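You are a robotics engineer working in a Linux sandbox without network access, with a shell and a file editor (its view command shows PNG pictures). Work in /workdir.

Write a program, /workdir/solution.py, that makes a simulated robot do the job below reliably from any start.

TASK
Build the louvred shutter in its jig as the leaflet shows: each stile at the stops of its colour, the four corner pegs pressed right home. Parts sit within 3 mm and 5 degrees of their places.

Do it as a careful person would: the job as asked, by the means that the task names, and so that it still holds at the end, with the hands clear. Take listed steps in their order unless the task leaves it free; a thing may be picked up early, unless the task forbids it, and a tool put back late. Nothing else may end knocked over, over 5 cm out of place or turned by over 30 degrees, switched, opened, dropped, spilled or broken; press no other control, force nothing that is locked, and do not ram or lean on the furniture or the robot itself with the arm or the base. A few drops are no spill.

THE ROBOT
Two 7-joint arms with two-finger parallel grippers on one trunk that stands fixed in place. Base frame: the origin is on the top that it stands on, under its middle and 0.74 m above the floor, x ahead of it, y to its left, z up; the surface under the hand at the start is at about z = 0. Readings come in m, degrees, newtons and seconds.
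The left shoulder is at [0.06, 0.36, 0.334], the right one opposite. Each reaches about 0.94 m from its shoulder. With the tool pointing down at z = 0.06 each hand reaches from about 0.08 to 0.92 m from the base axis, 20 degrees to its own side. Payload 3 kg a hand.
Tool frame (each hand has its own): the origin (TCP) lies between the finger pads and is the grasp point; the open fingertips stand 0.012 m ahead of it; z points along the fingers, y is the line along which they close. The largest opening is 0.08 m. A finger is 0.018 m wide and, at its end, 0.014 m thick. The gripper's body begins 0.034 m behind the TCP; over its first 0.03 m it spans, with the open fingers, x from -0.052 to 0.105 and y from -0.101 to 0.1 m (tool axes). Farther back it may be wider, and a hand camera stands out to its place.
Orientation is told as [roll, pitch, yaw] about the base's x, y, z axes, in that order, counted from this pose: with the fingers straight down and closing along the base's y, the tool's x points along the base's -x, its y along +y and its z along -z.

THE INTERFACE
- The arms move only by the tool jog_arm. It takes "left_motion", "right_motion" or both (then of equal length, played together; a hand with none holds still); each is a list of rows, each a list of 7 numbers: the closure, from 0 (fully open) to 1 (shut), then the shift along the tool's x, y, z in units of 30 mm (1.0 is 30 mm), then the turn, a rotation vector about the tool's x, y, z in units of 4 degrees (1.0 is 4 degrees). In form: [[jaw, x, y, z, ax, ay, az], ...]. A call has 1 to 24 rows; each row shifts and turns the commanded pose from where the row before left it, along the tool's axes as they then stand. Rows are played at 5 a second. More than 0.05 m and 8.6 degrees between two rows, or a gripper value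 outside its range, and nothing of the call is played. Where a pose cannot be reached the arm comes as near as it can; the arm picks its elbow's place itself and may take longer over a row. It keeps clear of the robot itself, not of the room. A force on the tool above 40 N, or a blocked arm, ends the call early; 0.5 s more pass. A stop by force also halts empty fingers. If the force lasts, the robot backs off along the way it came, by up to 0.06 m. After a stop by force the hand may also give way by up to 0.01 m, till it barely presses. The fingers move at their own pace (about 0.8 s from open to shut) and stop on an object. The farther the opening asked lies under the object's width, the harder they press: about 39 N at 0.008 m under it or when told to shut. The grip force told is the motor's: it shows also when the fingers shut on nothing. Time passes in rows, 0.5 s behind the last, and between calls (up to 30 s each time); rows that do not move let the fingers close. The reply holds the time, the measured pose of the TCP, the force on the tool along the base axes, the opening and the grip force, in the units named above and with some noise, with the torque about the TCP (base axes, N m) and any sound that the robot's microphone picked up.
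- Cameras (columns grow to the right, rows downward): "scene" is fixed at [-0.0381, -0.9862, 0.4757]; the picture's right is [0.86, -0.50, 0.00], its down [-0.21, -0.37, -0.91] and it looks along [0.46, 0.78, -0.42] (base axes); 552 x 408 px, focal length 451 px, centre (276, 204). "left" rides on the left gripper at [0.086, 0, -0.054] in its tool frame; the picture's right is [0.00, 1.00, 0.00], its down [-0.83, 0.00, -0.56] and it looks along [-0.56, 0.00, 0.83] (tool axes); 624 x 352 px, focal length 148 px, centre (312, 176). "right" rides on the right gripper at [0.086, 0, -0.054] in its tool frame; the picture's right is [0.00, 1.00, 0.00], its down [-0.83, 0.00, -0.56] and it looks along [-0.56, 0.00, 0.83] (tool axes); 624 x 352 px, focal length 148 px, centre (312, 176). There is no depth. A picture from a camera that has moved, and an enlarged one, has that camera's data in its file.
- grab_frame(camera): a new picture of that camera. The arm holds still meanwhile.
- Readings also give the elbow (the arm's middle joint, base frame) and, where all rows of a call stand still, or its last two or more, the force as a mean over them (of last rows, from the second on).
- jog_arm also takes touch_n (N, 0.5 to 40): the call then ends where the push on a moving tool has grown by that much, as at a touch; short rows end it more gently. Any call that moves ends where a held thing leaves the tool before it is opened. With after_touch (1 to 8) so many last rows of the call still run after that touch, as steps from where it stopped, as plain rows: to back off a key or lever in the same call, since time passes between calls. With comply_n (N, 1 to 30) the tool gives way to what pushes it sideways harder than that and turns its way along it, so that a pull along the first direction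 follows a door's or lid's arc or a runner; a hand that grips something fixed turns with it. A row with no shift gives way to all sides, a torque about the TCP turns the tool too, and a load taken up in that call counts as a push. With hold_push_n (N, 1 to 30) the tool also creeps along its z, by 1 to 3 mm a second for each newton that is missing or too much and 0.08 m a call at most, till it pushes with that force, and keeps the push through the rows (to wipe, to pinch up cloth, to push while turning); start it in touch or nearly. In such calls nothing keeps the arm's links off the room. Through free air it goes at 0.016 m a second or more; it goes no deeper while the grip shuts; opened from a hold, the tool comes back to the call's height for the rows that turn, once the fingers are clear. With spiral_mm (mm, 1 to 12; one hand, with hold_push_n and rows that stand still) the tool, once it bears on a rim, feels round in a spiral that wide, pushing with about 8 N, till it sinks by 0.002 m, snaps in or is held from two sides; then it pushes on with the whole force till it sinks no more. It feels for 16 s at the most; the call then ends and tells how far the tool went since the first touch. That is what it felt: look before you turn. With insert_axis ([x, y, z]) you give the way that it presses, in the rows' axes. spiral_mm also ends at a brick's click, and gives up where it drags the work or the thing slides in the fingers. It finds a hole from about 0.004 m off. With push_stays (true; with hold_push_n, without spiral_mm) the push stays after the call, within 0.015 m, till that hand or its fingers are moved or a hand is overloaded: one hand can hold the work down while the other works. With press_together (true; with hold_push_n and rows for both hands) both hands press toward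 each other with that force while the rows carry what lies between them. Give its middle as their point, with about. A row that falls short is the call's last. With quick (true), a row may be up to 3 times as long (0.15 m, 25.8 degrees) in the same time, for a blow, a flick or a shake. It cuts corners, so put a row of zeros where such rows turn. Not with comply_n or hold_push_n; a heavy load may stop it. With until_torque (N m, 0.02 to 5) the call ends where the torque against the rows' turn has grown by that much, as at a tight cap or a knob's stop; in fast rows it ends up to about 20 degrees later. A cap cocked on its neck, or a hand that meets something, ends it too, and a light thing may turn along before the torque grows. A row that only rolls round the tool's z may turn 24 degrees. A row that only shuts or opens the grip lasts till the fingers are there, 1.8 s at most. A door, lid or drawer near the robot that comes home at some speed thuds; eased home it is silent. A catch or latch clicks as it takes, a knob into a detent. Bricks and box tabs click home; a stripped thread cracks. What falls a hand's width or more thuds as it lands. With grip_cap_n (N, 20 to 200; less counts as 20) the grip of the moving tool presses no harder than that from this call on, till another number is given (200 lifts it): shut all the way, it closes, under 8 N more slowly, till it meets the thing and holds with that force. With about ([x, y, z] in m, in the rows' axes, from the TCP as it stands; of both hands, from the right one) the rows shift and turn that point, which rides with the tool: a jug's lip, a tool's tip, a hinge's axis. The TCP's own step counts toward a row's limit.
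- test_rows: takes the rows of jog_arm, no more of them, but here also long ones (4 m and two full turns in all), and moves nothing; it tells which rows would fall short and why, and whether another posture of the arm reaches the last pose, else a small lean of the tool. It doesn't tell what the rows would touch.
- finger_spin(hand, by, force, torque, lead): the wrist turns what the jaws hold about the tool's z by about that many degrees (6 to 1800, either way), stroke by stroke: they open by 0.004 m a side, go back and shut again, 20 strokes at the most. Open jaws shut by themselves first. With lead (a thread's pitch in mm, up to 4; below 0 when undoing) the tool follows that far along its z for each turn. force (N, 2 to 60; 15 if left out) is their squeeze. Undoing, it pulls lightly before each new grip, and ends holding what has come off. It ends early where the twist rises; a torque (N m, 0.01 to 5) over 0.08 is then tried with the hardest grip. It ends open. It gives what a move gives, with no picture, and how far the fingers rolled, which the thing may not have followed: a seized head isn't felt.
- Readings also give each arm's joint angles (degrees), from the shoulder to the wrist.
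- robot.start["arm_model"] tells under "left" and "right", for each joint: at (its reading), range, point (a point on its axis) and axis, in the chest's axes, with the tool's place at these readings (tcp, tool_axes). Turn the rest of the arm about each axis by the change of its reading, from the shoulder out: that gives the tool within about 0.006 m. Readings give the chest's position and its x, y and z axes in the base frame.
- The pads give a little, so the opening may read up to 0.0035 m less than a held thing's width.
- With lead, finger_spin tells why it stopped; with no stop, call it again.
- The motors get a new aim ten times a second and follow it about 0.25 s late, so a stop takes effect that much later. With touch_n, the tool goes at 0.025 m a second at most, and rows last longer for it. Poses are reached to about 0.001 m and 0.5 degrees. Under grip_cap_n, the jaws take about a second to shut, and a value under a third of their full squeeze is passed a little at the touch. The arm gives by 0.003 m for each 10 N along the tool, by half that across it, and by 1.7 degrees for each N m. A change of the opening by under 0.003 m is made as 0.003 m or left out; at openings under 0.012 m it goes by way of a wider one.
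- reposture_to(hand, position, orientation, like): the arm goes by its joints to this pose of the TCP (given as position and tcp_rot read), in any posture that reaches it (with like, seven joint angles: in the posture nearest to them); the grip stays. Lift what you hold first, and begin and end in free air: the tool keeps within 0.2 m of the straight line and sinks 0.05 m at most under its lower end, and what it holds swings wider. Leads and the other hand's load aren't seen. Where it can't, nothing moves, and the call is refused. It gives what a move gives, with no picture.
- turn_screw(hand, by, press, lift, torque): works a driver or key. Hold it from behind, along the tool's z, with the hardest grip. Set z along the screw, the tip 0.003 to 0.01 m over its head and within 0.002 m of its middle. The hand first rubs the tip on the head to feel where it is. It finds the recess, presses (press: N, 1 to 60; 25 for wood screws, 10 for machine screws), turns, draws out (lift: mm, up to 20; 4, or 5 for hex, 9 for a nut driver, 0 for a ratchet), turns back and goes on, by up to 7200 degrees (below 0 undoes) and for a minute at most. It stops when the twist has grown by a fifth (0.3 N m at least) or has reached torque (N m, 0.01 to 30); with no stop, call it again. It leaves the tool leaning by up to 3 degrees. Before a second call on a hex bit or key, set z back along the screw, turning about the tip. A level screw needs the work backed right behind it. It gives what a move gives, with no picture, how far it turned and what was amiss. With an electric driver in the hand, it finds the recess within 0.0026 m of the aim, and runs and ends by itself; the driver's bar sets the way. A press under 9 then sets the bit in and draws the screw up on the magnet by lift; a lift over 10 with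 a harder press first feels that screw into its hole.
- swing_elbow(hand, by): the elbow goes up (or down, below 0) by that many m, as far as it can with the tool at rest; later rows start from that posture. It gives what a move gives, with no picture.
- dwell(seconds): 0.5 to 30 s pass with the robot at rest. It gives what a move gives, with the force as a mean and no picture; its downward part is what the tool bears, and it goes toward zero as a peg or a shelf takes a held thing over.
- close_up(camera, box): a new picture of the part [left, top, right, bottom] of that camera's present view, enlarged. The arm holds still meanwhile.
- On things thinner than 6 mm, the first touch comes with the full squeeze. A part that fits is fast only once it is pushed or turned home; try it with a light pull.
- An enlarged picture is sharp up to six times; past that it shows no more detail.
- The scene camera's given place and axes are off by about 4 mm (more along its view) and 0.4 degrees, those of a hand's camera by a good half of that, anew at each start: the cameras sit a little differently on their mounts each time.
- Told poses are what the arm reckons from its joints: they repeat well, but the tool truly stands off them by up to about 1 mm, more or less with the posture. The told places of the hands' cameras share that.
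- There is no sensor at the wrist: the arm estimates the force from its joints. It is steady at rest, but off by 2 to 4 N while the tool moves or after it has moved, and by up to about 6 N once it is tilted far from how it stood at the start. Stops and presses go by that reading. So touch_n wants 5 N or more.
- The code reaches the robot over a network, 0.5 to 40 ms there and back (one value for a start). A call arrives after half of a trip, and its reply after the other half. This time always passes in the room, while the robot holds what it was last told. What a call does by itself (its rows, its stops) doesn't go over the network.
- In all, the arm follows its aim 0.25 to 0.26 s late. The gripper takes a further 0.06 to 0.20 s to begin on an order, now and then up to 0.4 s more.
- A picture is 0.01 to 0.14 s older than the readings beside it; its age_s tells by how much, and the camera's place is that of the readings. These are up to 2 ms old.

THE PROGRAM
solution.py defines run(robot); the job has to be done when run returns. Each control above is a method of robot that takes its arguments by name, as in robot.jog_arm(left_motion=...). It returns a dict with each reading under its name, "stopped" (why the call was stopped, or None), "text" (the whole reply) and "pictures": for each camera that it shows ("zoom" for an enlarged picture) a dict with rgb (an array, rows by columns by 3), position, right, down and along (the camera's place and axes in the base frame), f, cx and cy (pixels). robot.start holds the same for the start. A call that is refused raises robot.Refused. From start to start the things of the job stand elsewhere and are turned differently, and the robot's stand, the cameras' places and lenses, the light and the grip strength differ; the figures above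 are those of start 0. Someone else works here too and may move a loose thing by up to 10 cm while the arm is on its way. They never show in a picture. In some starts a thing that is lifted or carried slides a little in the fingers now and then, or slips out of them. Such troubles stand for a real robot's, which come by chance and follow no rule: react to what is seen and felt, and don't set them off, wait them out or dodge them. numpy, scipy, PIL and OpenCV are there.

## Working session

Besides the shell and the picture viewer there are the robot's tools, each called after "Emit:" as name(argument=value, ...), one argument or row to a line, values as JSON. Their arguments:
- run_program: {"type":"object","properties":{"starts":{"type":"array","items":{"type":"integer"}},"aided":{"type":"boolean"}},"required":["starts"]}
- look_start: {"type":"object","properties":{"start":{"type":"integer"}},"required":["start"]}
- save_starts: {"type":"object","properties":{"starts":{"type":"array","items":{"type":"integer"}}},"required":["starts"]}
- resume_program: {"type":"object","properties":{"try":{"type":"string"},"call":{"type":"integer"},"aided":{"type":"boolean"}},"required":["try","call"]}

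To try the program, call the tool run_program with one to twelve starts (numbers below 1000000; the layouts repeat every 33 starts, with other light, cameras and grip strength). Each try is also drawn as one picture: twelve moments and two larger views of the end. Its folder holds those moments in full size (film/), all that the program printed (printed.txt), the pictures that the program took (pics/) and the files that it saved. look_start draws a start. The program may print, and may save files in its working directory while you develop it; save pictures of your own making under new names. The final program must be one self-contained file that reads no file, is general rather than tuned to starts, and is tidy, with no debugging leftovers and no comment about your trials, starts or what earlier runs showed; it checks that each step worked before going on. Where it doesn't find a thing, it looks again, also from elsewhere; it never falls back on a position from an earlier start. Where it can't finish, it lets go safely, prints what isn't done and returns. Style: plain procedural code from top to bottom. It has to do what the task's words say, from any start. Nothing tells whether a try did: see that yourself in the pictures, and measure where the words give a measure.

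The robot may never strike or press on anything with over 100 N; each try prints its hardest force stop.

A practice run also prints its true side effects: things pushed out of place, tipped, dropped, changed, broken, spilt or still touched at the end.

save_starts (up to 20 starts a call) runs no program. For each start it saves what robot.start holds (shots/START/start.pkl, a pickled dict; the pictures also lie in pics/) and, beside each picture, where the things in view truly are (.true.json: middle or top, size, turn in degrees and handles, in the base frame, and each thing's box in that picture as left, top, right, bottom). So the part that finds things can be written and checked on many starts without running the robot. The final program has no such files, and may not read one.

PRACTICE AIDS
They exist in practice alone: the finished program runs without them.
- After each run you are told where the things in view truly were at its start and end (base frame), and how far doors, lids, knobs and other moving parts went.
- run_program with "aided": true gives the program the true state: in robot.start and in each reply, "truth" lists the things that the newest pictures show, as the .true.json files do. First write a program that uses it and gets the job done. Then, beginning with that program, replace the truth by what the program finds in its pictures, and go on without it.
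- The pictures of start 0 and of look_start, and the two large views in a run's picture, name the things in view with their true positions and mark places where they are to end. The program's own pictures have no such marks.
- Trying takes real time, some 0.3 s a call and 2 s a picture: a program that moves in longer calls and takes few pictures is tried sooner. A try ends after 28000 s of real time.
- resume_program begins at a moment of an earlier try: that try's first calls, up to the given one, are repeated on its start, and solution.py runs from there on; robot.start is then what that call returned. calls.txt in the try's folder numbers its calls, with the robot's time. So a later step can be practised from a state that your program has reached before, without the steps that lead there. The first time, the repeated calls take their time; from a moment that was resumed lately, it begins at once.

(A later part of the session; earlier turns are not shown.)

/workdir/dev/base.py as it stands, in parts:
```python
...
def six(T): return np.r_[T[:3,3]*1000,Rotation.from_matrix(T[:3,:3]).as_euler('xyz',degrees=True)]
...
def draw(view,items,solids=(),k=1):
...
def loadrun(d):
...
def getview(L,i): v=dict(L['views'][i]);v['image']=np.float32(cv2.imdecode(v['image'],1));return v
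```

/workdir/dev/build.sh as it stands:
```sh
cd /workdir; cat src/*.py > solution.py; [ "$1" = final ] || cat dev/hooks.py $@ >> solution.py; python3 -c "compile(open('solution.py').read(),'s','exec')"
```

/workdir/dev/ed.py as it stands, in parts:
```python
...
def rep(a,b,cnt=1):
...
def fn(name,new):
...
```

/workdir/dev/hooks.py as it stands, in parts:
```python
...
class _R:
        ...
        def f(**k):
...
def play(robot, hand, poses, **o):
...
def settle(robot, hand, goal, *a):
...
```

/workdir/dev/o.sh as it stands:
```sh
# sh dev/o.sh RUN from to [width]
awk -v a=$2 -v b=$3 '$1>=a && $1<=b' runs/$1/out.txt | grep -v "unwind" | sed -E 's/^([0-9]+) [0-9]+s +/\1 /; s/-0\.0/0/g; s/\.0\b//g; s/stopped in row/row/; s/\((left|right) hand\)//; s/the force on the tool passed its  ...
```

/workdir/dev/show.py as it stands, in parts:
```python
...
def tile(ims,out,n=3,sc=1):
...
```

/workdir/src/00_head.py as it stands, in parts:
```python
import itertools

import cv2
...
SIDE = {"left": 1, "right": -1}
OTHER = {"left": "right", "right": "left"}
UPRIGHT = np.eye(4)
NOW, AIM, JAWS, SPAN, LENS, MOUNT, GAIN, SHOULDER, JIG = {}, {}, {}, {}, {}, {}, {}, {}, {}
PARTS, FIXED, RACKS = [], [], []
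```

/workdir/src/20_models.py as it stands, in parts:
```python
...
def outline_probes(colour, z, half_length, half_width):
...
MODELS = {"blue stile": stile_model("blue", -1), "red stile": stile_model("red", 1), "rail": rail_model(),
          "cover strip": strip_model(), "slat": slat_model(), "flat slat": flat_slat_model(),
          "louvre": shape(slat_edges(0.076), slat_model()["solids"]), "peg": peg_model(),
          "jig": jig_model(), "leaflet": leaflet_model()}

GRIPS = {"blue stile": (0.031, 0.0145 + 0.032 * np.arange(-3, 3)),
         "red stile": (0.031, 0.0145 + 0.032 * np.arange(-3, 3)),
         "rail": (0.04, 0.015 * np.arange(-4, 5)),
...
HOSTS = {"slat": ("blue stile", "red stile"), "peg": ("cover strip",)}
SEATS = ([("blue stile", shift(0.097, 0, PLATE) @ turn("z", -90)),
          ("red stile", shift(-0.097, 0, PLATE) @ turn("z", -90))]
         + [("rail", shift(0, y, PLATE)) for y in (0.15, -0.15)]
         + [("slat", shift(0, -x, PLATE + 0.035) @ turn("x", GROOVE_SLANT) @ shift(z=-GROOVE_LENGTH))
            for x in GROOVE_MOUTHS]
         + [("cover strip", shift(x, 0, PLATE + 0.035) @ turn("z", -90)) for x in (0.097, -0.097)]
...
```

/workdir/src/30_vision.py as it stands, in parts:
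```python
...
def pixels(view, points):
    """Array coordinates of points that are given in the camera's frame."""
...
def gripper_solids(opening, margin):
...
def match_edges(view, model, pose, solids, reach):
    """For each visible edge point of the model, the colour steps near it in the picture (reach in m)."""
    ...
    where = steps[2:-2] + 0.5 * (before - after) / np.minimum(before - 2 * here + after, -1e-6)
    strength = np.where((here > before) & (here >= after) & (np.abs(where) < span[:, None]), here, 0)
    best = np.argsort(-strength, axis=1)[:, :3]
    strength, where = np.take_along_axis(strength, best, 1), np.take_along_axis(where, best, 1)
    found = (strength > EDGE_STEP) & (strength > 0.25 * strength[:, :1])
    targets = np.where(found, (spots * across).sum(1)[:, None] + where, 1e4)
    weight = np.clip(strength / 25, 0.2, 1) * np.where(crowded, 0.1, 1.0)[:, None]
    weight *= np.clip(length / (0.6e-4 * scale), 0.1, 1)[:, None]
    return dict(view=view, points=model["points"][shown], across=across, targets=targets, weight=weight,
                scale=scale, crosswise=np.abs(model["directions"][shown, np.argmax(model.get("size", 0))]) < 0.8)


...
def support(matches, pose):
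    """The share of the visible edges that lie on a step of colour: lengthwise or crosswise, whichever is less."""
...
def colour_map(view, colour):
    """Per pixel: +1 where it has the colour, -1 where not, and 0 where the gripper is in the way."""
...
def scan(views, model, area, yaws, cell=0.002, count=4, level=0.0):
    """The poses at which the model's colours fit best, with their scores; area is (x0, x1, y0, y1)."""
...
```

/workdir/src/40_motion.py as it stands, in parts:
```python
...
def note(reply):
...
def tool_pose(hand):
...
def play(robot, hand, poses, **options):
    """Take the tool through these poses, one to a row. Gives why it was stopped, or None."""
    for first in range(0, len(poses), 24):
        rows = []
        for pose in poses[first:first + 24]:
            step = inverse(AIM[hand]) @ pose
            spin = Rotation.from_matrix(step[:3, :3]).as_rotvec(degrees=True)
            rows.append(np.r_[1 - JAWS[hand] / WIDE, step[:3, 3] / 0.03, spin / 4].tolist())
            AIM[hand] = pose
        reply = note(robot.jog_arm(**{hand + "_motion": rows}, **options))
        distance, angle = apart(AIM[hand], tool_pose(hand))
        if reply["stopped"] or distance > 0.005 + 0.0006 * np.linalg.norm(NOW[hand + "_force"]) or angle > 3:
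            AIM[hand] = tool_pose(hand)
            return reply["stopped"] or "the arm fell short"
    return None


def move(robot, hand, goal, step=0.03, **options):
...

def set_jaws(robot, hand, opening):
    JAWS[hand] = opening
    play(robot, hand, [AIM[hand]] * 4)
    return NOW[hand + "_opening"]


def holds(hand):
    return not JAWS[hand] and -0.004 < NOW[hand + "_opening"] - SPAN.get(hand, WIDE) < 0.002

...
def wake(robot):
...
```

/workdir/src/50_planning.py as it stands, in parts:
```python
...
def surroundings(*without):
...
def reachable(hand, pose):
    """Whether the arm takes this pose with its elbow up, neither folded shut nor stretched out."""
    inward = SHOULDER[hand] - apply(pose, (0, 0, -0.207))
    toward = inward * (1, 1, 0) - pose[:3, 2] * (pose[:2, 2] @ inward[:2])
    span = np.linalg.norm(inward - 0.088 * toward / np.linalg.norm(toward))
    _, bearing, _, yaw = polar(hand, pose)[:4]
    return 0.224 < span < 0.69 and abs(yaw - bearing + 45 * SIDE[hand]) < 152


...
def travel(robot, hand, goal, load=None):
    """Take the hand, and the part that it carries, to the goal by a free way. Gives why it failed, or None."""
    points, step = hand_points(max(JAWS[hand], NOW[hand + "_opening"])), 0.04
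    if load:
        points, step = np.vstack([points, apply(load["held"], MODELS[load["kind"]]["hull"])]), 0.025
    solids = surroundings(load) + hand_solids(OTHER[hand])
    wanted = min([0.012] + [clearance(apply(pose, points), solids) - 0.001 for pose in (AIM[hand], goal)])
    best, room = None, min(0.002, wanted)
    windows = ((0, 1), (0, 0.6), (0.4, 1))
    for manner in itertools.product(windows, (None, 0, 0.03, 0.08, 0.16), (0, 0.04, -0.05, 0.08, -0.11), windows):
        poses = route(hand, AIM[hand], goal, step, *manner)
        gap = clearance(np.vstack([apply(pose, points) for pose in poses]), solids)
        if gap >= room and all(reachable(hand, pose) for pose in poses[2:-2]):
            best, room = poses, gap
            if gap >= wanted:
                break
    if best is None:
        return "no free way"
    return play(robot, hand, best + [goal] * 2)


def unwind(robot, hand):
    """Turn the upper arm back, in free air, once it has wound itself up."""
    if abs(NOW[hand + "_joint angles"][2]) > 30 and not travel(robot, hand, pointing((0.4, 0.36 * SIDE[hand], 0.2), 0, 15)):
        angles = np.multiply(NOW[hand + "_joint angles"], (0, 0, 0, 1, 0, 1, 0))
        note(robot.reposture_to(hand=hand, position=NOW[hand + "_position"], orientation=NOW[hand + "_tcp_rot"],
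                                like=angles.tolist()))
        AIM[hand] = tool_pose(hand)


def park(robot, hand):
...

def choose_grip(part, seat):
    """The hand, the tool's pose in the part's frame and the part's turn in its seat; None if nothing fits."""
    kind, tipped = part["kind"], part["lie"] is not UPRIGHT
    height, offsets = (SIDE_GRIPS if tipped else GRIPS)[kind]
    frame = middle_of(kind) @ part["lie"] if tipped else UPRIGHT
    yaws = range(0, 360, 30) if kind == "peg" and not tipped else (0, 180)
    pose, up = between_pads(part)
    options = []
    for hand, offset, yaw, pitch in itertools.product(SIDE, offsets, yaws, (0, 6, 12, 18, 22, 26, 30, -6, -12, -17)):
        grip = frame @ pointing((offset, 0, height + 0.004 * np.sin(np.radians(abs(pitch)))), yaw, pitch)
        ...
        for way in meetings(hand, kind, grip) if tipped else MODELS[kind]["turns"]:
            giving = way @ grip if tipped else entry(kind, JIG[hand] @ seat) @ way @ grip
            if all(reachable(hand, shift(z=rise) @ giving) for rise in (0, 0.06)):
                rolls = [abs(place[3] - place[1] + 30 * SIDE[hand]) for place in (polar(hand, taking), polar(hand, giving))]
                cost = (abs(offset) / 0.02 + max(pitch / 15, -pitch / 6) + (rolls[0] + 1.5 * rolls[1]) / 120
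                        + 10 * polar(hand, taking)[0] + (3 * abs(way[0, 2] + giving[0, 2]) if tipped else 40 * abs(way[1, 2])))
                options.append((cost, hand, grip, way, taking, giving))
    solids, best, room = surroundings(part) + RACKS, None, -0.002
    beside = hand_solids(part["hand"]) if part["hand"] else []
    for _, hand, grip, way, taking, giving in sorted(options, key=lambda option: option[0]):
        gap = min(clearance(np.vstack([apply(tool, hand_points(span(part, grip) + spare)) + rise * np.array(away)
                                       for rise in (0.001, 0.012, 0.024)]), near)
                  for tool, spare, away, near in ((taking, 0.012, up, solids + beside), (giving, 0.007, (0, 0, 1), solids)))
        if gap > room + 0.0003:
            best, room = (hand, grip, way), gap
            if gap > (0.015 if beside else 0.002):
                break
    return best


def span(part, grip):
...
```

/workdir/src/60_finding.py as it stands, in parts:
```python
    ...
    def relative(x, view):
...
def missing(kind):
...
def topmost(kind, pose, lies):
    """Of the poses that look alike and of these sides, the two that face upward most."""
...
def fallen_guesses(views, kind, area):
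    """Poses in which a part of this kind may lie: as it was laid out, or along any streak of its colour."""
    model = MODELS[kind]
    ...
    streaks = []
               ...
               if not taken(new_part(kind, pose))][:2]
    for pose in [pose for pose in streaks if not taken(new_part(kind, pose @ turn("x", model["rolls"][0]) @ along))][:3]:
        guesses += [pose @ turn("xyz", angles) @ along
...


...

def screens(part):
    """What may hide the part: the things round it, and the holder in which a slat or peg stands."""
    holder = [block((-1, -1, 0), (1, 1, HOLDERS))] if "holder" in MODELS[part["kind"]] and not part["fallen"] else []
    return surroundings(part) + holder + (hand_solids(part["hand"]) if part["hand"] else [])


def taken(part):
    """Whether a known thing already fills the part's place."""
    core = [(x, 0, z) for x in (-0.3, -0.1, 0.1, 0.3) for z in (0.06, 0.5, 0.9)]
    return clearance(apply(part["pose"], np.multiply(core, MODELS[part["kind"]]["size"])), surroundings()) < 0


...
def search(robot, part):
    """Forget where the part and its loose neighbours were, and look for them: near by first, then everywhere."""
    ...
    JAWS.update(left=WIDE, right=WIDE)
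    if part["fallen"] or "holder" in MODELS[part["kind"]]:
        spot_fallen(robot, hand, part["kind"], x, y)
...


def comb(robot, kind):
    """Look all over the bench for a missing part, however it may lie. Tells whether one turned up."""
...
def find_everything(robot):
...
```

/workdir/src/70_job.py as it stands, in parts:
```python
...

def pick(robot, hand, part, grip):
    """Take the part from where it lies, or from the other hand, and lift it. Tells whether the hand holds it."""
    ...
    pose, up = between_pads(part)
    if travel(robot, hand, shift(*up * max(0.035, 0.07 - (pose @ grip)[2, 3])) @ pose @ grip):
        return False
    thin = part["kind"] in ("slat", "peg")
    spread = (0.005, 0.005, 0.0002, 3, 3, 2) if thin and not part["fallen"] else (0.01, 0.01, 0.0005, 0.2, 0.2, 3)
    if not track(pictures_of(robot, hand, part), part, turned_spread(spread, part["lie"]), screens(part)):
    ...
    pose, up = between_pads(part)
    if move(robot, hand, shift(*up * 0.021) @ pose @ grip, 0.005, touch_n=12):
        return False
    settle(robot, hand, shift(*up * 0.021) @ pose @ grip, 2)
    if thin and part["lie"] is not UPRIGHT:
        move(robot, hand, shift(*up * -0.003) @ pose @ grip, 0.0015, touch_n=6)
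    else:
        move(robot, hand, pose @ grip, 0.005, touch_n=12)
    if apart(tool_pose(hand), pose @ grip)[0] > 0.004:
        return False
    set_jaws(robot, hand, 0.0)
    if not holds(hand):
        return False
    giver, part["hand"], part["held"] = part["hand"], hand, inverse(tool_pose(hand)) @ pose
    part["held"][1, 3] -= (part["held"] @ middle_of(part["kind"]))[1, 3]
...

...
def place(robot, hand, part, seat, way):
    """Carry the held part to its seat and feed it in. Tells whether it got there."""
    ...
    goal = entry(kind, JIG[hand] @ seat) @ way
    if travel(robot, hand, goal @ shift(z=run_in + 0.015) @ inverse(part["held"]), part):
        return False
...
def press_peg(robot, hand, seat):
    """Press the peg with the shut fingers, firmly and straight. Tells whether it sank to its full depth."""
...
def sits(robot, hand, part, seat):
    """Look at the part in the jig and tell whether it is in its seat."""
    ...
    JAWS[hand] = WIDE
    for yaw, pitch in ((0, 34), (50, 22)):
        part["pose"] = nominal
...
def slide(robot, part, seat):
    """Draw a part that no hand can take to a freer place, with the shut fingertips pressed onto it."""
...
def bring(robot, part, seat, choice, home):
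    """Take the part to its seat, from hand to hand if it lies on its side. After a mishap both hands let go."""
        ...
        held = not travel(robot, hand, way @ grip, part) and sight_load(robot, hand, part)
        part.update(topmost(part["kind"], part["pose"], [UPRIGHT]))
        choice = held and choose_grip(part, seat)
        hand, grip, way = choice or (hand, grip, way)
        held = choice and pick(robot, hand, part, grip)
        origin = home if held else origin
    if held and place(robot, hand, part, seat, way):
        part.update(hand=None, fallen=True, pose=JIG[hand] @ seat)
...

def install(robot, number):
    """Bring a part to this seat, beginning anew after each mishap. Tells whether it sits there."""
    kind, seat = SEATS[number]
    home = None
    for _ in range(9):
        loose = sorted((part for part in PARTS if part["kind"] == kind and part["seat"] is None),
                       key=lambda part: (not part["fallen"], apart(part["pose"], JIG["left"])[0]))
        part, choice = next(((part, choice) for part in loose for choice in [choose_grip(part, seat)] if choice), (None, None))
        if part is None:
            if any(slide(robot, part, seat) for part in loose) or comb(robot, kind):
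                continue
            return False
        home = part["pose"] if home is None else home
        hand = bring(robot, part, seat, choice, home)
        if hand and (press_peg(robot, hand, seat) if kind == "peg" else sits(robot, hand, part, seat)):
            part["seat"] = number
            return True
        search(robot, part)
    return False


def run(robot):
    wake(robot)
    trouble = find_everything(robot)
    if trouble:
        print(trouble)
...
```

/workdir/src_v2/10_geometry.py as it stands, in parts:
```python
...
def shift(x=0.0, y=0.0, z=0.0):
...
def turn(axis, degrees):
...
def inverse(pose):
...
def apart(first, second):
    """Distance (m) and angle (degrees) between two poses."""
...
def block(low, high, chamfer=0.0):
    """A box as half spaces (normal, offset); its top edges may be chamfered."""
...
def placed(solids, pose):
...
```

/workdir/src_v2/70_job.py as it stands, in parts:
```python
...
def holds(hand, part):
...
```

View /workdir/v/a.png

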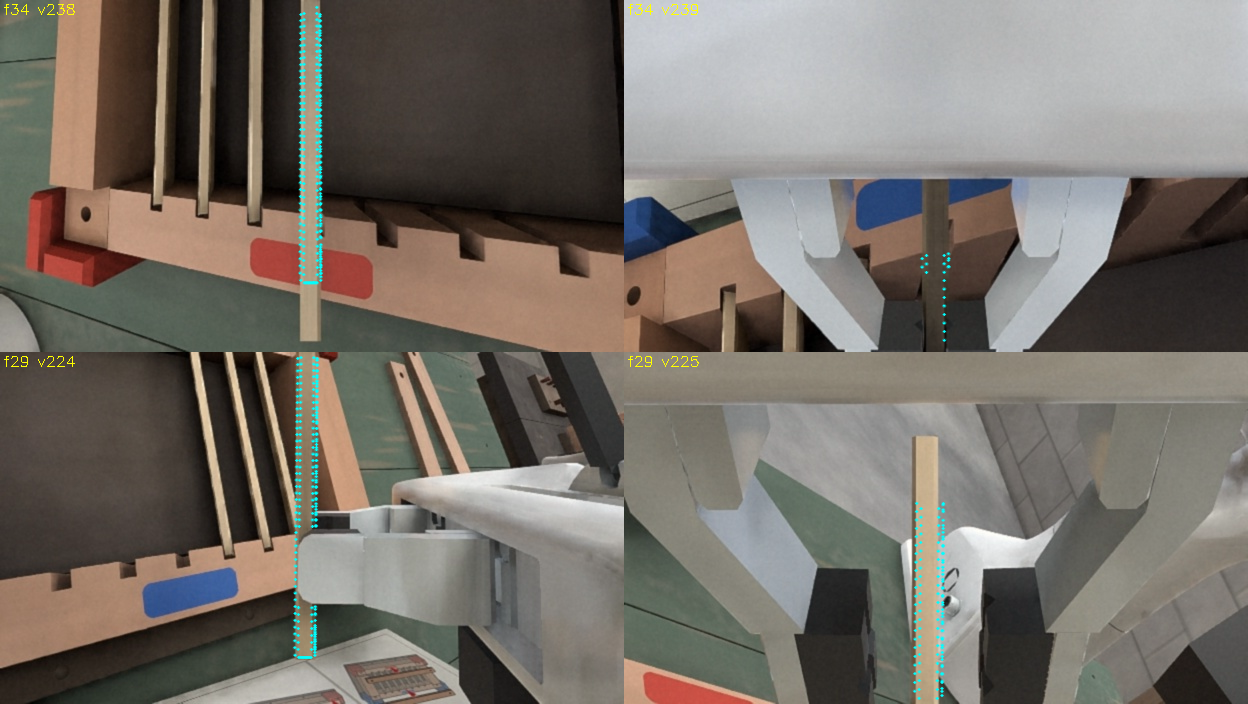

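```bash
cd /workdir && cat > dev/inh.py <<'E'
import re,glob,sys,numpy as np
R={}
for d in [x for a in sys.argv[1:] for x in sorted(glob.glob(f'runs/{a}*'))]:
    L=open(d+'/out.txt').read().split('\n')
    for i,l in enumerate(L):
        m=re.search(r'>place +(\w+) ([a-z ]+)\[',l)
        if not m: continue
        k=m.group(2);fs=[]
        for l2 in L[i+1:i+40]:
            m2=re.search(r'fit#(\d+) %s \[.*d \((.*)\) sup ([\d.]+)'%k,l2)
            if m2: fs.append((m2.group(1),[float(x) for x in m2.group(2).split()],float(m2.group(3))))
            elif fs or '<place' in l2: break
        if not fs: continue
        R.setdefault(k,[]).append(fs[0][1]+[fs[0][2]])
        dd=np.abs(fs[0][1])
        if len(fs)>1 or dd[:3].max()>1.6 or dd[3:].max()>1.6: print(d[5:],k,'f'+fs[0][0],len(fs),fs[0][1],[f[2] for f in fs][:6])
np.set_printoptions(precision=2,suppress=True)
for k,v in R.items(): print(k,len(v),np.median(v,0),np.median(np.abs(v-np.median(v,0)),0))
E
python3 dev/inh.py 013 014 019
```

```text
013_start0 red stile f33 1 [0.0, -0.6, -2.5, -1.3, -0.1, -0.1] [0.83]
013_start3 cover strip f97 1 [-0.2, 0.1, -0.3, -6.2, 0.1, -0.7] [1.0]
013_start4 red stile f41 1 [-0.2, -5.9, -7.2, -8.8, -0.1, -0.1] [0.92]
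014_start14 peg f103 1 [-0.4, 1.6, -2.0, -1.0, -0.4, 0.0] [1.0]
014_start14 peg f109 2 [-0.2, 0.8, -1.7, -1.0, 0.9, 0.0] [0.5, 0.75]
014_start23 red stile f42 1 [-0.1, -1.5, -4.8, -2.7, -0.1, -0.3] [0.95]
014_start23 peg f112 1 [1.1, 1.7, -1.3, -0.3, 0.4, -0.0] [0.75]
019_start17 slat f112 3 [0.4, 0.2, -0.7, 0.0, 0.7, 0.4] [0.29, 0.0, 0.93]
019_start17 slat f130 1 [0.5, -0.7, 1.7, 0.1, 1.6, 0.6] [0.94]
019_start19 slat f89 1 [-0.1, 0.1, -0.1, 0.1, 1.8, 0.6] [0.83]
019_start19 cover strip f117 1 [0.4, -0.5, -1.8, -2.2, 0.0, -0.3] [0.83]
019_start19 peg f135 1 [-0.0, 1.5, -1.9, 0.6, -0.1, 0.0] [1.0]
019_start19 peg f138 1 [0.7, 1.4, -2.2, -1.4, 0.6, 0.0] [0.97]
019_start19 peg f141 1 [0.1, 1.7, -1.4, 0.7, -0.2, 0.0] [1.0]
019_start22 red stile f30 25 [0.8, 1.6, 0.4, 2.3, 0.0, -0.8] [0.14, 0.25, 0.06, 0.27, 0.19, 0.14]
019_start22 red stile f58 1 [-0.3, -1.6, -4.3, -4.4, -0.1, 0.2] [0.89]
019_start25 blue stile f29 19 [0.6, 2.4, -5.7, 1.2, 0.1, -0.8] [0.3, 0.15, 0.15, 0.31, 0.27, 0.39]
019_start5 slat f65 1 [0.7, -0.3, 1.8, -0.0, -0.1, -0.5] [0.86]
019_start5 peg f99 1 [-0.4, 1.7, -1.0, -0.1, 0.3, 0.0] [0.75]
019_start5 peg f105 4 [0.5, 1.5, -1.8, -1.0, 0.6, -0.0] [0.5, 0.38, 0.25, 0.92]
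019_start5 peg f111 1 [0.2, 1.8, -1.6, 0.4, -0.6, 0.0] [1.0]
blue stile 15 [ 0.   -0.3   0.   -0.1   0.    0.    0.89] [0.4  0.4  0.1  0.1  0.1  0.1  0.02]
red stile 15 [-0.2  -0.4   0.1  -0.2   0.   -0.1   0.91] [0.2  0.3  0.2  0.1  0.1  0.1  0.01]
rail 28 [-0.1  0.  -0.1  0.1  0.   0.   0.9] [0.2  0.15 0.15 0.   0.1  0.1  0.06]
slat 98 [0.1  0.   0.4  0.   0.6  0.2  0.93] [0.2  0.2  0.3  0.   0.3  0.2  0.02]
cover strip 28 [-0.2   0.   -0.1   0.1   0.    0.    0.98] [0.25 0.   0.2  0.1  0.   0.1  0.02]
peg 55 [-0.1  1.  -0.9  0.   0.1  0.   1. ] [0.2 0.3 0.3 0.4 0.2 0.  0. ]
```

```bash
cd /workdir && cat > dev/t1.py <<'E'
exec(open('dev/base.py').read())
L=loadrun('018_start20');V=[getview(L,i) for i in (256,259,261)];PARTS[:]=V[0]['parts']
x,y=0.3347,0.0447;area=(x-.14,x+.14,y-.14,y+.14);model=MODELS['slat']
streak = dict(probes=outline_probes('pale', .003, .087, .015), size=(.174, .03, 0))
for level in np.arange(0,0.07,0.012):
    print(level,[(six(p)[[0,1,5]].round(),round(s,2)) for p,s in scan(V, streak, area, range(0, 180, 3), 0.002, 3, level + .003)])
tile([draw(v,[]) for v in V]+[np.dstack([np.uint8(colour_map(v,'pale')*127+128)]*3) for v in V],'v/a.png',3,0.7)
E
python3 dev/t1.py
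```

```text
0.0 [(array([324.,   7.,   3.]), 0.32)]
0.012 [(array([313.,   8.,   3.]), 0.49)]
0.024 [(array([309.,   8.,   3.]), 0.62)]
0.036000000000000004 [(array([301.,  10.,   3.]), 0.66)]
0.048 [(array([311.,  12.,   3.]), 0.55)]
0.06 [(array([314.,   4., 174.]), 0.29)]
```

View /workdir/v/a.png

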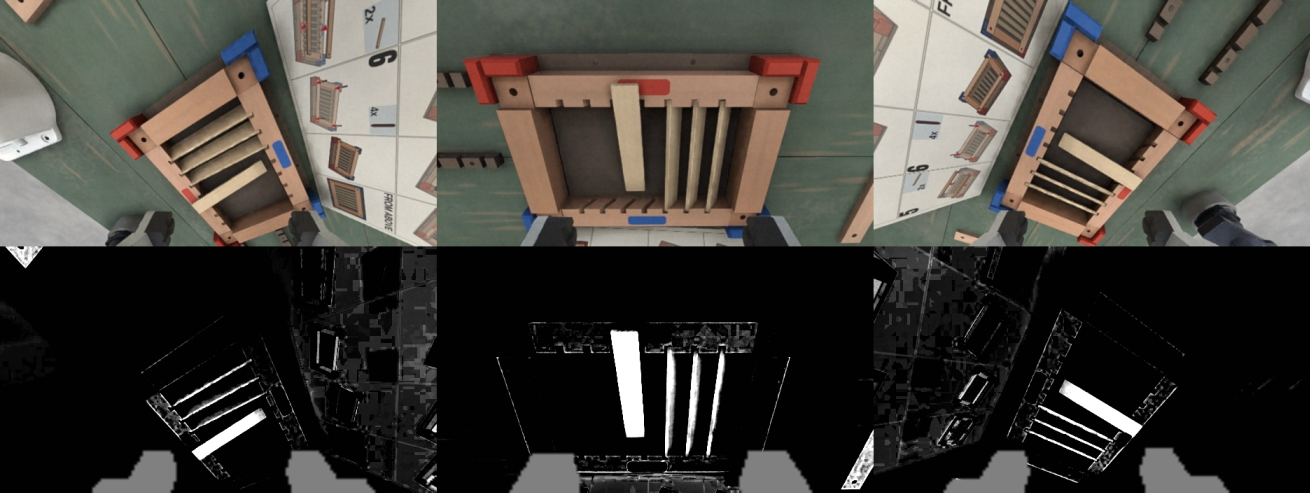

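```bash
cd /workdir && for r in 019_start6 018_start20 017_start20; do grep -A12 ">slide" runs/$r/out.txt | grep "slide\|touch_n\|>search" | sed -E 's/^([0-9]+) [0-9]+s +/\1 /; s/-0\.0/0/g; s/\.0\b//g'| cut -c1-130; done | head -32
```

```text
430 >slide  slat[381.3 -193.6 4 89.6 0.1 177.6] [0 -81.3 20.1 35 0 0]
437 play l 26 [381.9 -178.6 13.1 0 0 -92.4] err (0.4 -0.3 5.1 0.4 -0.1 0.1) F [0.4, -1.6, 0.3] o 0 {'touch_n': 6} stopped in row 2
438 play l 9 [429.9 -180.6 14.7 0 0 -92.4] err (-1 -0.6 3.7 -0.2 0.1 0.1) F [-3.9, -0.2, 10.2] o 0 {'touch_n': 25}  
439 >search  slat[428.3 -196.2 3.3 89.8 0 177.7]
14 >slide  slat[335.3 -162 4.9 89.8 0 -1.2] [0 14.7 20.1 35 0 0]
22 play l 26 [335 -180.1 14.8 0 15 -91.2] err (0.5 -0.7 4.4 -0.3 0.2 -0.1) F [0.5, -1.4, 2.1] o 0 {'touch_n': 6} stopped in row 24
23 play l 14 [227 -177.9 15.7 0 15 -91.2] err (1.2 -0.8 3.7 -0.1 -0.1 0) F [4, -0.4, 11.3] o 0 {'touch_n': 25}  
24 >search  slat[228.6 -160.6 3.4 89.7 -0.1 -1.2]
40 >slide  slat[297.1 -161.7 5.6 91 0.1 -0.9] [0 14.7 20.1 35 0 0]
49 play l 26 [296.8 -179.8 15.2 0 15 -90.9] err (0.3 0.3 4.3 -0.1 -0.2 -0.2) F [0, -0.9, 0.6] o 0 {'touch_n': 6} stopped in row 24
50 play l 11 [224.8 -178.6 16 0 15 -90.9] err (1.1 -2 3.2 0.1 0 0.3) F [2.1, -2.7, 7.9] o 0 {'touch_n': 25}  
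51 >search  slat[226.1 -162.5 3.6 91.1 0.1 -0.6]
69 >slide  slat[281.6 -162 5.3 90.5 0.1 -1] [0 14.7 20.1 35 0 0]
76 play l 26 [281.3 -180.1 15.1 0 15 -91] err (-0.9 -0.8 4.4 -0.3 0.2 0.1) F [-0.5, -1.8, 1.4] o 0 {'touch_n': 6} stopped in row 2
77 play l 10 [221.3 -179.1 16 0 15 -91] err (2.5 -0.6 3.4 0 -0.1 0.1) F [3.2, -0.5, 11.4] o 0 {'touch_n': 25}  
78 >search  slat[224.1 -161.6 3.6 90.5 0 -0.8]
176 >slide  slat[268.4 -161.4 5.6 91.2 0 -1] [0 14.7 20.1 35 0 0]
183 play l 26 [195.1 -175.1 14.3 0 0 -121] err (0.2 -0.3 3.4 0.2 0.1 0) F [-0.3, 0.2, 2.4] o 0 {'touch_n': 6} stopped in row 24 (l
184 play l 9 [147.1 -174.3 14.2 0 0 -121] err (0.1 -0.7 3.3 -0.3 -0.4 0.1) F [3.7, -0.5, 8.2] o 0 {'touch_n': 25}  
185 >search  slat[220.6 -161.2 3.3 90.9 -0.4 -0.9]
208 >slide  slat[333.4 93.6 8 0 0 -0.1] [0 -49.3 20.1 35 0 0]
208 >slide  slat[333.4 126.3 8 0 0 0] [0 -49.3 20.1 35 0 0]
208 >slide  slat[333.4 93.6 8 0 0 -0.1] [0 -81.3 20.1 35 0 0]
208 >slide  slat[333.4 126.3 8 0 0 0] [0 -81.3 20.1 35 0 0]
```

```bash
cd /workdir && rm -rf src_v3 && cp -r src src_v3 && cat > dev/t1.py <<'E'
exec(open('dev/ed.py').read())
# crosswise by image direction
rep('''    return dict(view=view, points=model["points"][shown], across=across, targets=targets, weight=weight,
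                scale=scale, crosswise=np.abs(model["directions"][shown, np.argmax(model.get("size", 0))]) < 0.8)
''','''    lengthwise = pixels(view, local + 1e-4 * relative[:3, np.argmax(model.get("size", 0))]) - spots
    crosswise = np.abs((lengthwise * across).sum(1)) > 0.4 * np.linalg.norm(lengthwise, axis=1)
    return dict(view=view, points=model["points"][shown], across=across, targets=targets, weight=weight,
                scale=scale, crosswise=crosswise)
''')
E
python3 dev/t1.py; cat > dev/refit.py <<'E'
exec(open('dev/base.py').read())
import re
for r in sys.argv[1:]:
    L=loadrun(r);old={}
    for l in open(f'runs/{r}/out.txt'):
        m=re.search(r'fit#(\d+) [a-z ]+ \[.*sup ([\d.]+)',l)
        if m: old[int(m.group(1))]=float(m.group(2))
    out=[];S={}
    for n,(ids,name,guess,spread,reaches,solids,T) in enumerate(L['fits']):
        if guess is None or n not in old or n<2: continue
        V=[getview(L,i) for i in ids]
        ms=[m for m in (match_edges(v,MODELS[name],T,list(solids),reaches[-1]) for v in V) if m]
        s=support(ms,T)
        if old[n]>0.6: S.setdefault(name,[]).append((old[n],s))
        if abs(s-old[n])>0.17 and max(s,old[n])>0.4: out.append(f'f{n} {name} {old[n]:.2f}>{s:.2f}({sum(m["crosswise"].sum() for m in ms)})')
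    print(r,'; '.join(out));print('  ',{k:np.mean(v,0).round(2).tolist() for k,v in S.items()})
E
python3 dev/refit.py 018_start20 019_start5 019_start22
```

```text
018_start20 f31 slat 0.54>0.00(12); f34 slat 0.54>0.00(12); f35 slat 0.50>0.00(12); f36 slat 0.54>0.00(12); f37 slat 0.54>0.00(12); f38 slat 0.54>0.25(12); f39 slat 0.62>0.25(12)
   {'flat slat': [0.77, 0.79], 'slat': [0.64, 0.58], 'blue stile': [0.89, 0.88], 'red stile': [0.72, 0.7]}
019_start5 f99 peg 0.75>1.00(6); f105 peg 0.50>0.98(6); f106 peg 0.38>0.98(6); f107 peg 0.25>0.94(6)
   {'blue stile': [0.85, 0.85], 'red stile': [0.8, 0.79], 'cover strip': [0.96, 0.96], 'rail': [0.9, 0.89], 'slat': [0.86, 0.87], 'peg': [0.92, 0.94], 'louvre': [0.92, 0.93]}
019_start22 f68 blue stile 0.52>0.74(31)
   {'blue stile': [0.87, 0.88], 'red stile': [0.83, 0.83], 'cover strip': [0.96, 0.96], 'rail': [0.97, 0.96], 'slat': [0.9, 0.91], 'peg': [0.94, 0.94], 'louvre': [0.95, 0.95]}
```

```bash
cd /workdir && cat > dev/t1.py <<'E'
exec(open('dev/ed.py').read())
fn('set_jaws','''
def set_jaws(robot, hand, opening):
    """Open or shut the fingers; a stop by force halts them, so they are told again."""
    JAWS[hand] = opening
    for _ in range(3):
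        if not play(robot, hand, [AIM[hand]] * 4):
            break
''')
fn('hand_solids','''
def hand_solids(tool, opening):
    solids = gripper_solids(opening, 0)[1:]
    solids += [block((-0.021, -0.104, -0.12), (0.021, 0.104, -0.036)),
               block((-0.052, -0.02, -0.09), (0.107, 0.02, -0.046)),
               block((-0.075, -0.075, -0.3), (0.075, 0.075, -0.1))]
    return placed(solids, tool)


def giver_solids(part):
    """The hand that holds the part, if any does."""
    if not part["hand"]:
        return []
    grip = inverse(part["held"])
    return hand_solids(part["pose"] @ grip, span(part, grip))
''')
rep('surroundings(load) + hand_solids(OTHER[hand])','surroundings(load) + hand_solids(tool_pose(OTHER[hand]), NOW[OTHER[hand] + "_opening"])')
rep('''    beside = hand_solids(part["hand"]) if part["hand"] else []
''','''    beside = giver_solids(part)
''')
rep('''holder + (hand_solids(part["hand"]) if part["hand"] else [])''','holder + giver_solids(part)')
rep('''def choose_grip(part, seat):
    """The hand, the tool's pose in the part's frame and the part's turn in its seat; None if nothing fits."""''','''def held_out(part, hand, pose, tool):
    """The part, in this pose and in that hand, as the other hand finds it: with its top free."""
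    part = dict(part, hand=hand, **topmost(part["kind"], pose, [UPRIGHT]))
    return dict(part, held=inverse(tool) @ part["pose"])


def choose_grip(part, seat):
    """The hand, the tool's pose in the part's frame and the part's turn in its seat; None if nothing fits.

    For a part that lies on its side, the pose in which it is to be handed over stands for the turn.
    """''')
rep('''        if gap > room + 0.0003:
            best, room = (hand, grip, way), gap
''','''        if gap < room + 0.0003 or any(np.less(apart(taking, other), (0.008, 8)).all() for other in BLOCKED):
            continue
        if not tipped or choose_grip(held_out(part, hand, way, giving), seat):
            best, room = (hand, grip, way), gap
''')
rep('PARTS, FIXED, RACKS = [], [], []','PARTS, FIXED, RACKS, BLOCKED = [], [], [], []')
rep('''        part.update(topmost(part["kind"], part["pose"], [UPRIGHT]))
        choice = held and choose_grip(part, seat)
        hand, grip, way = choice or (hand, grip, way)
        held = choice and pick(robot, hand, part, grip)
        origin = home if held else origin
''','''        offered = held_out(part, hand, tool_pose(hand) @ part["held"], tool_pose(hand))
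        origin = origin @ inverse(part["held"]) @ offered["held"]
        choice = held and choose_grip(offered, seat)
        part.update(offered)
        hand, grip, way = choice or (hand, grip, way)
        held = choice and pick(robot, hand, part, grip)
        origin = home if held else origin
''')
# blocked grips
rep('''    if travel(robot, hand, shift(*up * max(0.035, 0.07 - (pose @ grip)[2, 3])) @ pose @ grip):
        return False
''','''    if travel(robot, hand, shift(*up * max(0.035, 0.07 - (pose @ grip)[2, 3])) @ pose @ grip):
        BLOCKED.append(pose @ grip)
        return False
''')
rep('''    if move(robot, hand, shift(*up * 0.021) @ pose @ grip, 0.005, touch_n=12):
        return False
    settle(robot, hand, shift(*up * 0.021) @ pose @ grip, 2)
    if thin and part["lie"] is not UPRIGHT:
        move(robot, hand, shift(*up * -0.003) @ pose @ grip, 0.0015, touch_n=6)
    else:
        move(robot, hand, pose @ grip, 0.005, touch_n=12)
    if apart(tool_pose(hand), pose @ grip)[0] > 0.004:
        return False
    set_jaws(robot, hand, 0.0)
    if not holds(hand):
        return False
''','''    if not grasp(robot, hand, pose @ grip, up, thin and part["lie"] is not UPRIGHT):
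        BLOCKED.append(pose @ grip)
        return False
''')
rep('''def pick(robot, hand, part, grip):''','''def grasp(robot, hand, goal, up, flat):
    """Lower the open fingers to the goal, for a flat thing till they touch, and shut them. Tells whether they hold."""
    if move(robot, hand, shift(*up * 0.021) @ goal, 0.005, touch_n=12):
        return False
    settle(robot, hand, shift(*up * 0.021) @ goal, 2)
    if flat:
        move(robot, hand, shift(*up * -0.003) @ goal, 0.0015, touch_n=6)
    else:
        move(robot, hand, goal, 0.005, touch_n=12)
    if apart(tool_pose(hand), goal)[0] < 0.004:
        set_jaws(robot, hand, 0.0)
    return holds(hand)


def pick(robot, hand, part, grip):''')
# post
rep('''    """Whether the arm takes this pose with its elbow up, neither folded shut nor stretched out."""''','''    """Whether the arm takes this pose with its elbow up: not folded, not stretched, clear of the post between the arms."""''')
rep('''    return 0.224 < span < 0.69 and abs(yaw - bearing + 45 * SIDE[hand]) < 152''','''    across = inward[1] * SIDE[hand]
    return 0.224 < span < 0.69 and abs(yaw - bearing + 45 * SIDE[hand]) < 152 and (across < 0.25 or -inward[0] > 0.23 * across)''')
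# centre grips
rep('''GRIPS = {"blue stile": (0.031, 0.0145 + 0.032 * np.arange(-3, 3)),
         "red stile": (0.031, 0.0145 + 0.032 * np.arange(-3, 3)),''','''GRIPS = {"blue stile": (0.031, np.r_[0, 0.0145 + 0.032 * np.arange(-3, 3)]),
         "red stile": (0.031, np.r_[0, 0.0145 + 0.032 * np.arange(-3, 3)]),''')
# taken
rep('''def taken(part):
    """Whether a known thing already fills the part's place."""
    core = [(x, 0, z) for x in (-0.3, -0.1, 0.1, 0.3) for z in (0.06, 0.5, 0.9)]''','''def taken(part, share=0.6):
    """Whether a known thing already fills the part's place, within that share of its length."""
    core = [(x, 0, z) for x in np.linspace(-share / 2, share / 2, 4) for z in (0.06, 0.5, 0.9)]''')
rep('''@ along))][:3]:''','''@ along), 0.2)][:3]:''')
rep('''        note(robot.reposture_to(hand=hand, position=NOW[hand + "_position"], orientation=NOW[hand + "_tcp_rot"],
                                like=angles.tolist()))
''','''        with contextlib.suppress(robot.Refused):
            note(robot.reposture_to(hand=hand, position=NOW[hand + "_position"], orientation=NOW[hand + "_tcp_rot"],
                                    like=angles.tolist()))
''')
rep('import itertools\n','import contextlib\nimport itertools\n')
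rep('for yaw, pitch in ((0, 34), (50, 22)):','for yaw, pitch in ((0, 34), (50, 22), (-30, 22), (90, 34)):')
fn('install','''
def install(robot, number):
    """Bring a part to this seat, beginning anew after each mishap. Tells whether it sits there."""
    kind, seat = SEATS[number]
    home = None
    BLOCKED.clear()
    for _ in range(16):
        loose = sorted((part for part in PARTS if part["kind"] == kind and part["seat"] is None),
                       key=lambda part: (not part["fallen"], apart(part["pose"], JIG["left"])[0]))
        choices = ((part, choose_grip(part, seat)) for part in loose)
        part, choice = next((pair for pair in choices if pair[1]), (None, None))
        if part is None:
            if any(slide(robot, part, seat) for part in loose) or comb(robot, kind):
                continue
            return False
        home, lost = part["pose"] if home is None else home, missing(kind)
        hand = bring(robot, part, seat, choice, home)
        if hand and (any(press_peg(robot, hand, seat) for _ in range(3)) if kind == "peg" else sits(robot, hand, part, seat)):
            part["seat"] = number
            return True
        search(robot, part)
        if hand and missing(kind) > lost and not comb(robot, kind):
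            return False
    return False
''')
fn('run','''
def build(robot):
    """Do the leaflet's steps in their order. Gives why it had to stop, or None."""
    trouble = find_everything(robot)
    for number, (kind, _) in enumerate(SEATS):
        if not trouble and not install(robot, number):
            trouble = f"a {kind} couldn't be brought into its seat"
    return trouble


def run(robot):
    wake(robot)
    try:
        trouble = build(robot)
    except robot.Refused as refusal:
        trouble = f"a call was refused ({refusal})"
    for part in PARTS:
        if part["hand"]:
            set_down(robot, part, part["home"])
    for hand in SIDE:
        park(robot, hand)
    if trouble:
        filled = [part["seat"] for part in PARTS]
        print(f"Not done: {trouble}. Still to go in:", ", ".join(kind for n, (kind, _) in enumerate(SEATS) if n not in filled))
    else:
        print("The shutter is built.")
''')
E
python3 dev/t1.py && sed -n '/^def bring/,/^def install/p' src/70_job.py
```

```text
def bring(robot, part, seat, choice, home):
    """Take the part to its seat, from hand to hand if it lies on its side. After a mishap both hands let go."""
    hand, grip, way = choice
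    origin, lie = part["pose"], part["lie"]
    held = pick(robot, hand, part, grip)
    if held and lie is not UPRIGHT:
        held = not travel(robot, hand, way @ grip, part) and sight_load(robot, hand, part)
        offered = held_out(part, hand, tool_pose(hand) @ part["held"], tool_pose(hand))
        origin = origin @ inverse(part["held"]) @ offered["held"]
        choice = held and choose_grip(offered, seat)
        part.update(offered)
        hand, grip, way = choice or (hand, grip, way)
        held = choice and pick(robot, hand, part, grip)
        origin = home if held else origin
    if held and place(robot, hand, part, seat, way):
        part.update(hand=None, fallen=True, pose=JIG[hand] @ seat)
        return hand
    if hand != part["hand"]:
        let_go(robot, hand)
    if part["hand"]:
        hand = part["hand"]
        if holds(hand):
            put_back(robot, hand, part, origin)
        part.update(hand=None, fallen=True, pose=tool_pose(hand) @ part["held"])
        let_go(robot, hand)
    return None


def install(robot, number):
```

```bash
cd /workdir && cat > dev/t1.py <<'E'
exec(open('dev/ed.py').read())
fn('build','')
fn('run','''
def run(robot):
    wake(robot)
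    trouble, done = find_everything(robot), 0
    while not trouble and done < len(SEATS):
        if install(robot, done):
            done += 1
        else:
            trouble = f"a {SEATS[done][0]} couldn't be brought into its seat"
    for hand in SIDE:
        park(robot, hand)
    if trouble:
        print(f"Not done: {trouble}. Still to go in:", ", ".join(kind for kind, _ in SEATS[done:]))
    else:
        print("The shutter is built.")
''')
rep('''        reply = note(robot.jog_arm(**{hand + "_motion": rows}, **options))
        distance, angle = apart(AIM[hand], tool_pose(hand))
        if reply["stopped"] or distance > 0.005 + 0.0006 * np.linalg.norm(NOW[hand + "_force"]) or angle > 3:
            AIM[hand] = tool_pose(hand)
            return reply["stopped"] or "the arm fell short"
''','''        try:
            stopped = note(robot.jog_arm(**{hand + "_motion": rows}, **options))["stopped"]
        except robot.Refused:
            stopped = "refused"
        distance, angle = apart(AIM[hand], tool_pose(hand))
        if stopped or distance > 0.005 + 0.0006 * np.linalg.norm(NOW[hand + "_force"]) or angle > 3:
            AIM[hand] = tool_pose(hand)
            return stopped or "the arm fell short"
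''')
rep('''            if any(slide(robot, part, seat) for part in loose) or comb(robot, kind):
                continue
            return False
''','''            if not (any(slide(robot, part, seat) for part in loose if not racked(part)) or BLOCKED or comb(robot, kind)):
                return False
            BLOCKED.clear()
            continue
''')
rep('''def screens(part):''','''def racked(part):
    return "holder" in MODELS[part["kind"]] and part["lie"] is UPRIGHT


def screens(part):''')
rep('''if "holder" in MODELS[part["kind"]] and not part["fallen"] else []''','''if racked(part) and not part["fallen"] else []''')
rep('''    if part["fallen"] or "holder" in MODELS[part["kind"]]:''','''    if part["fallen"] or racked(part):''')
rep('''goal @ shift(z=run_in + 0.015) @ inverse(part["held"]), part)''','''goal @ shift(z=run_in + (0.015 if kind in HOSTS else 0.035)) @ inverse(part["held"]), part)''')
E
python3 dev/t1.py && sh dev/build.sh
```

```text
(no output)
```

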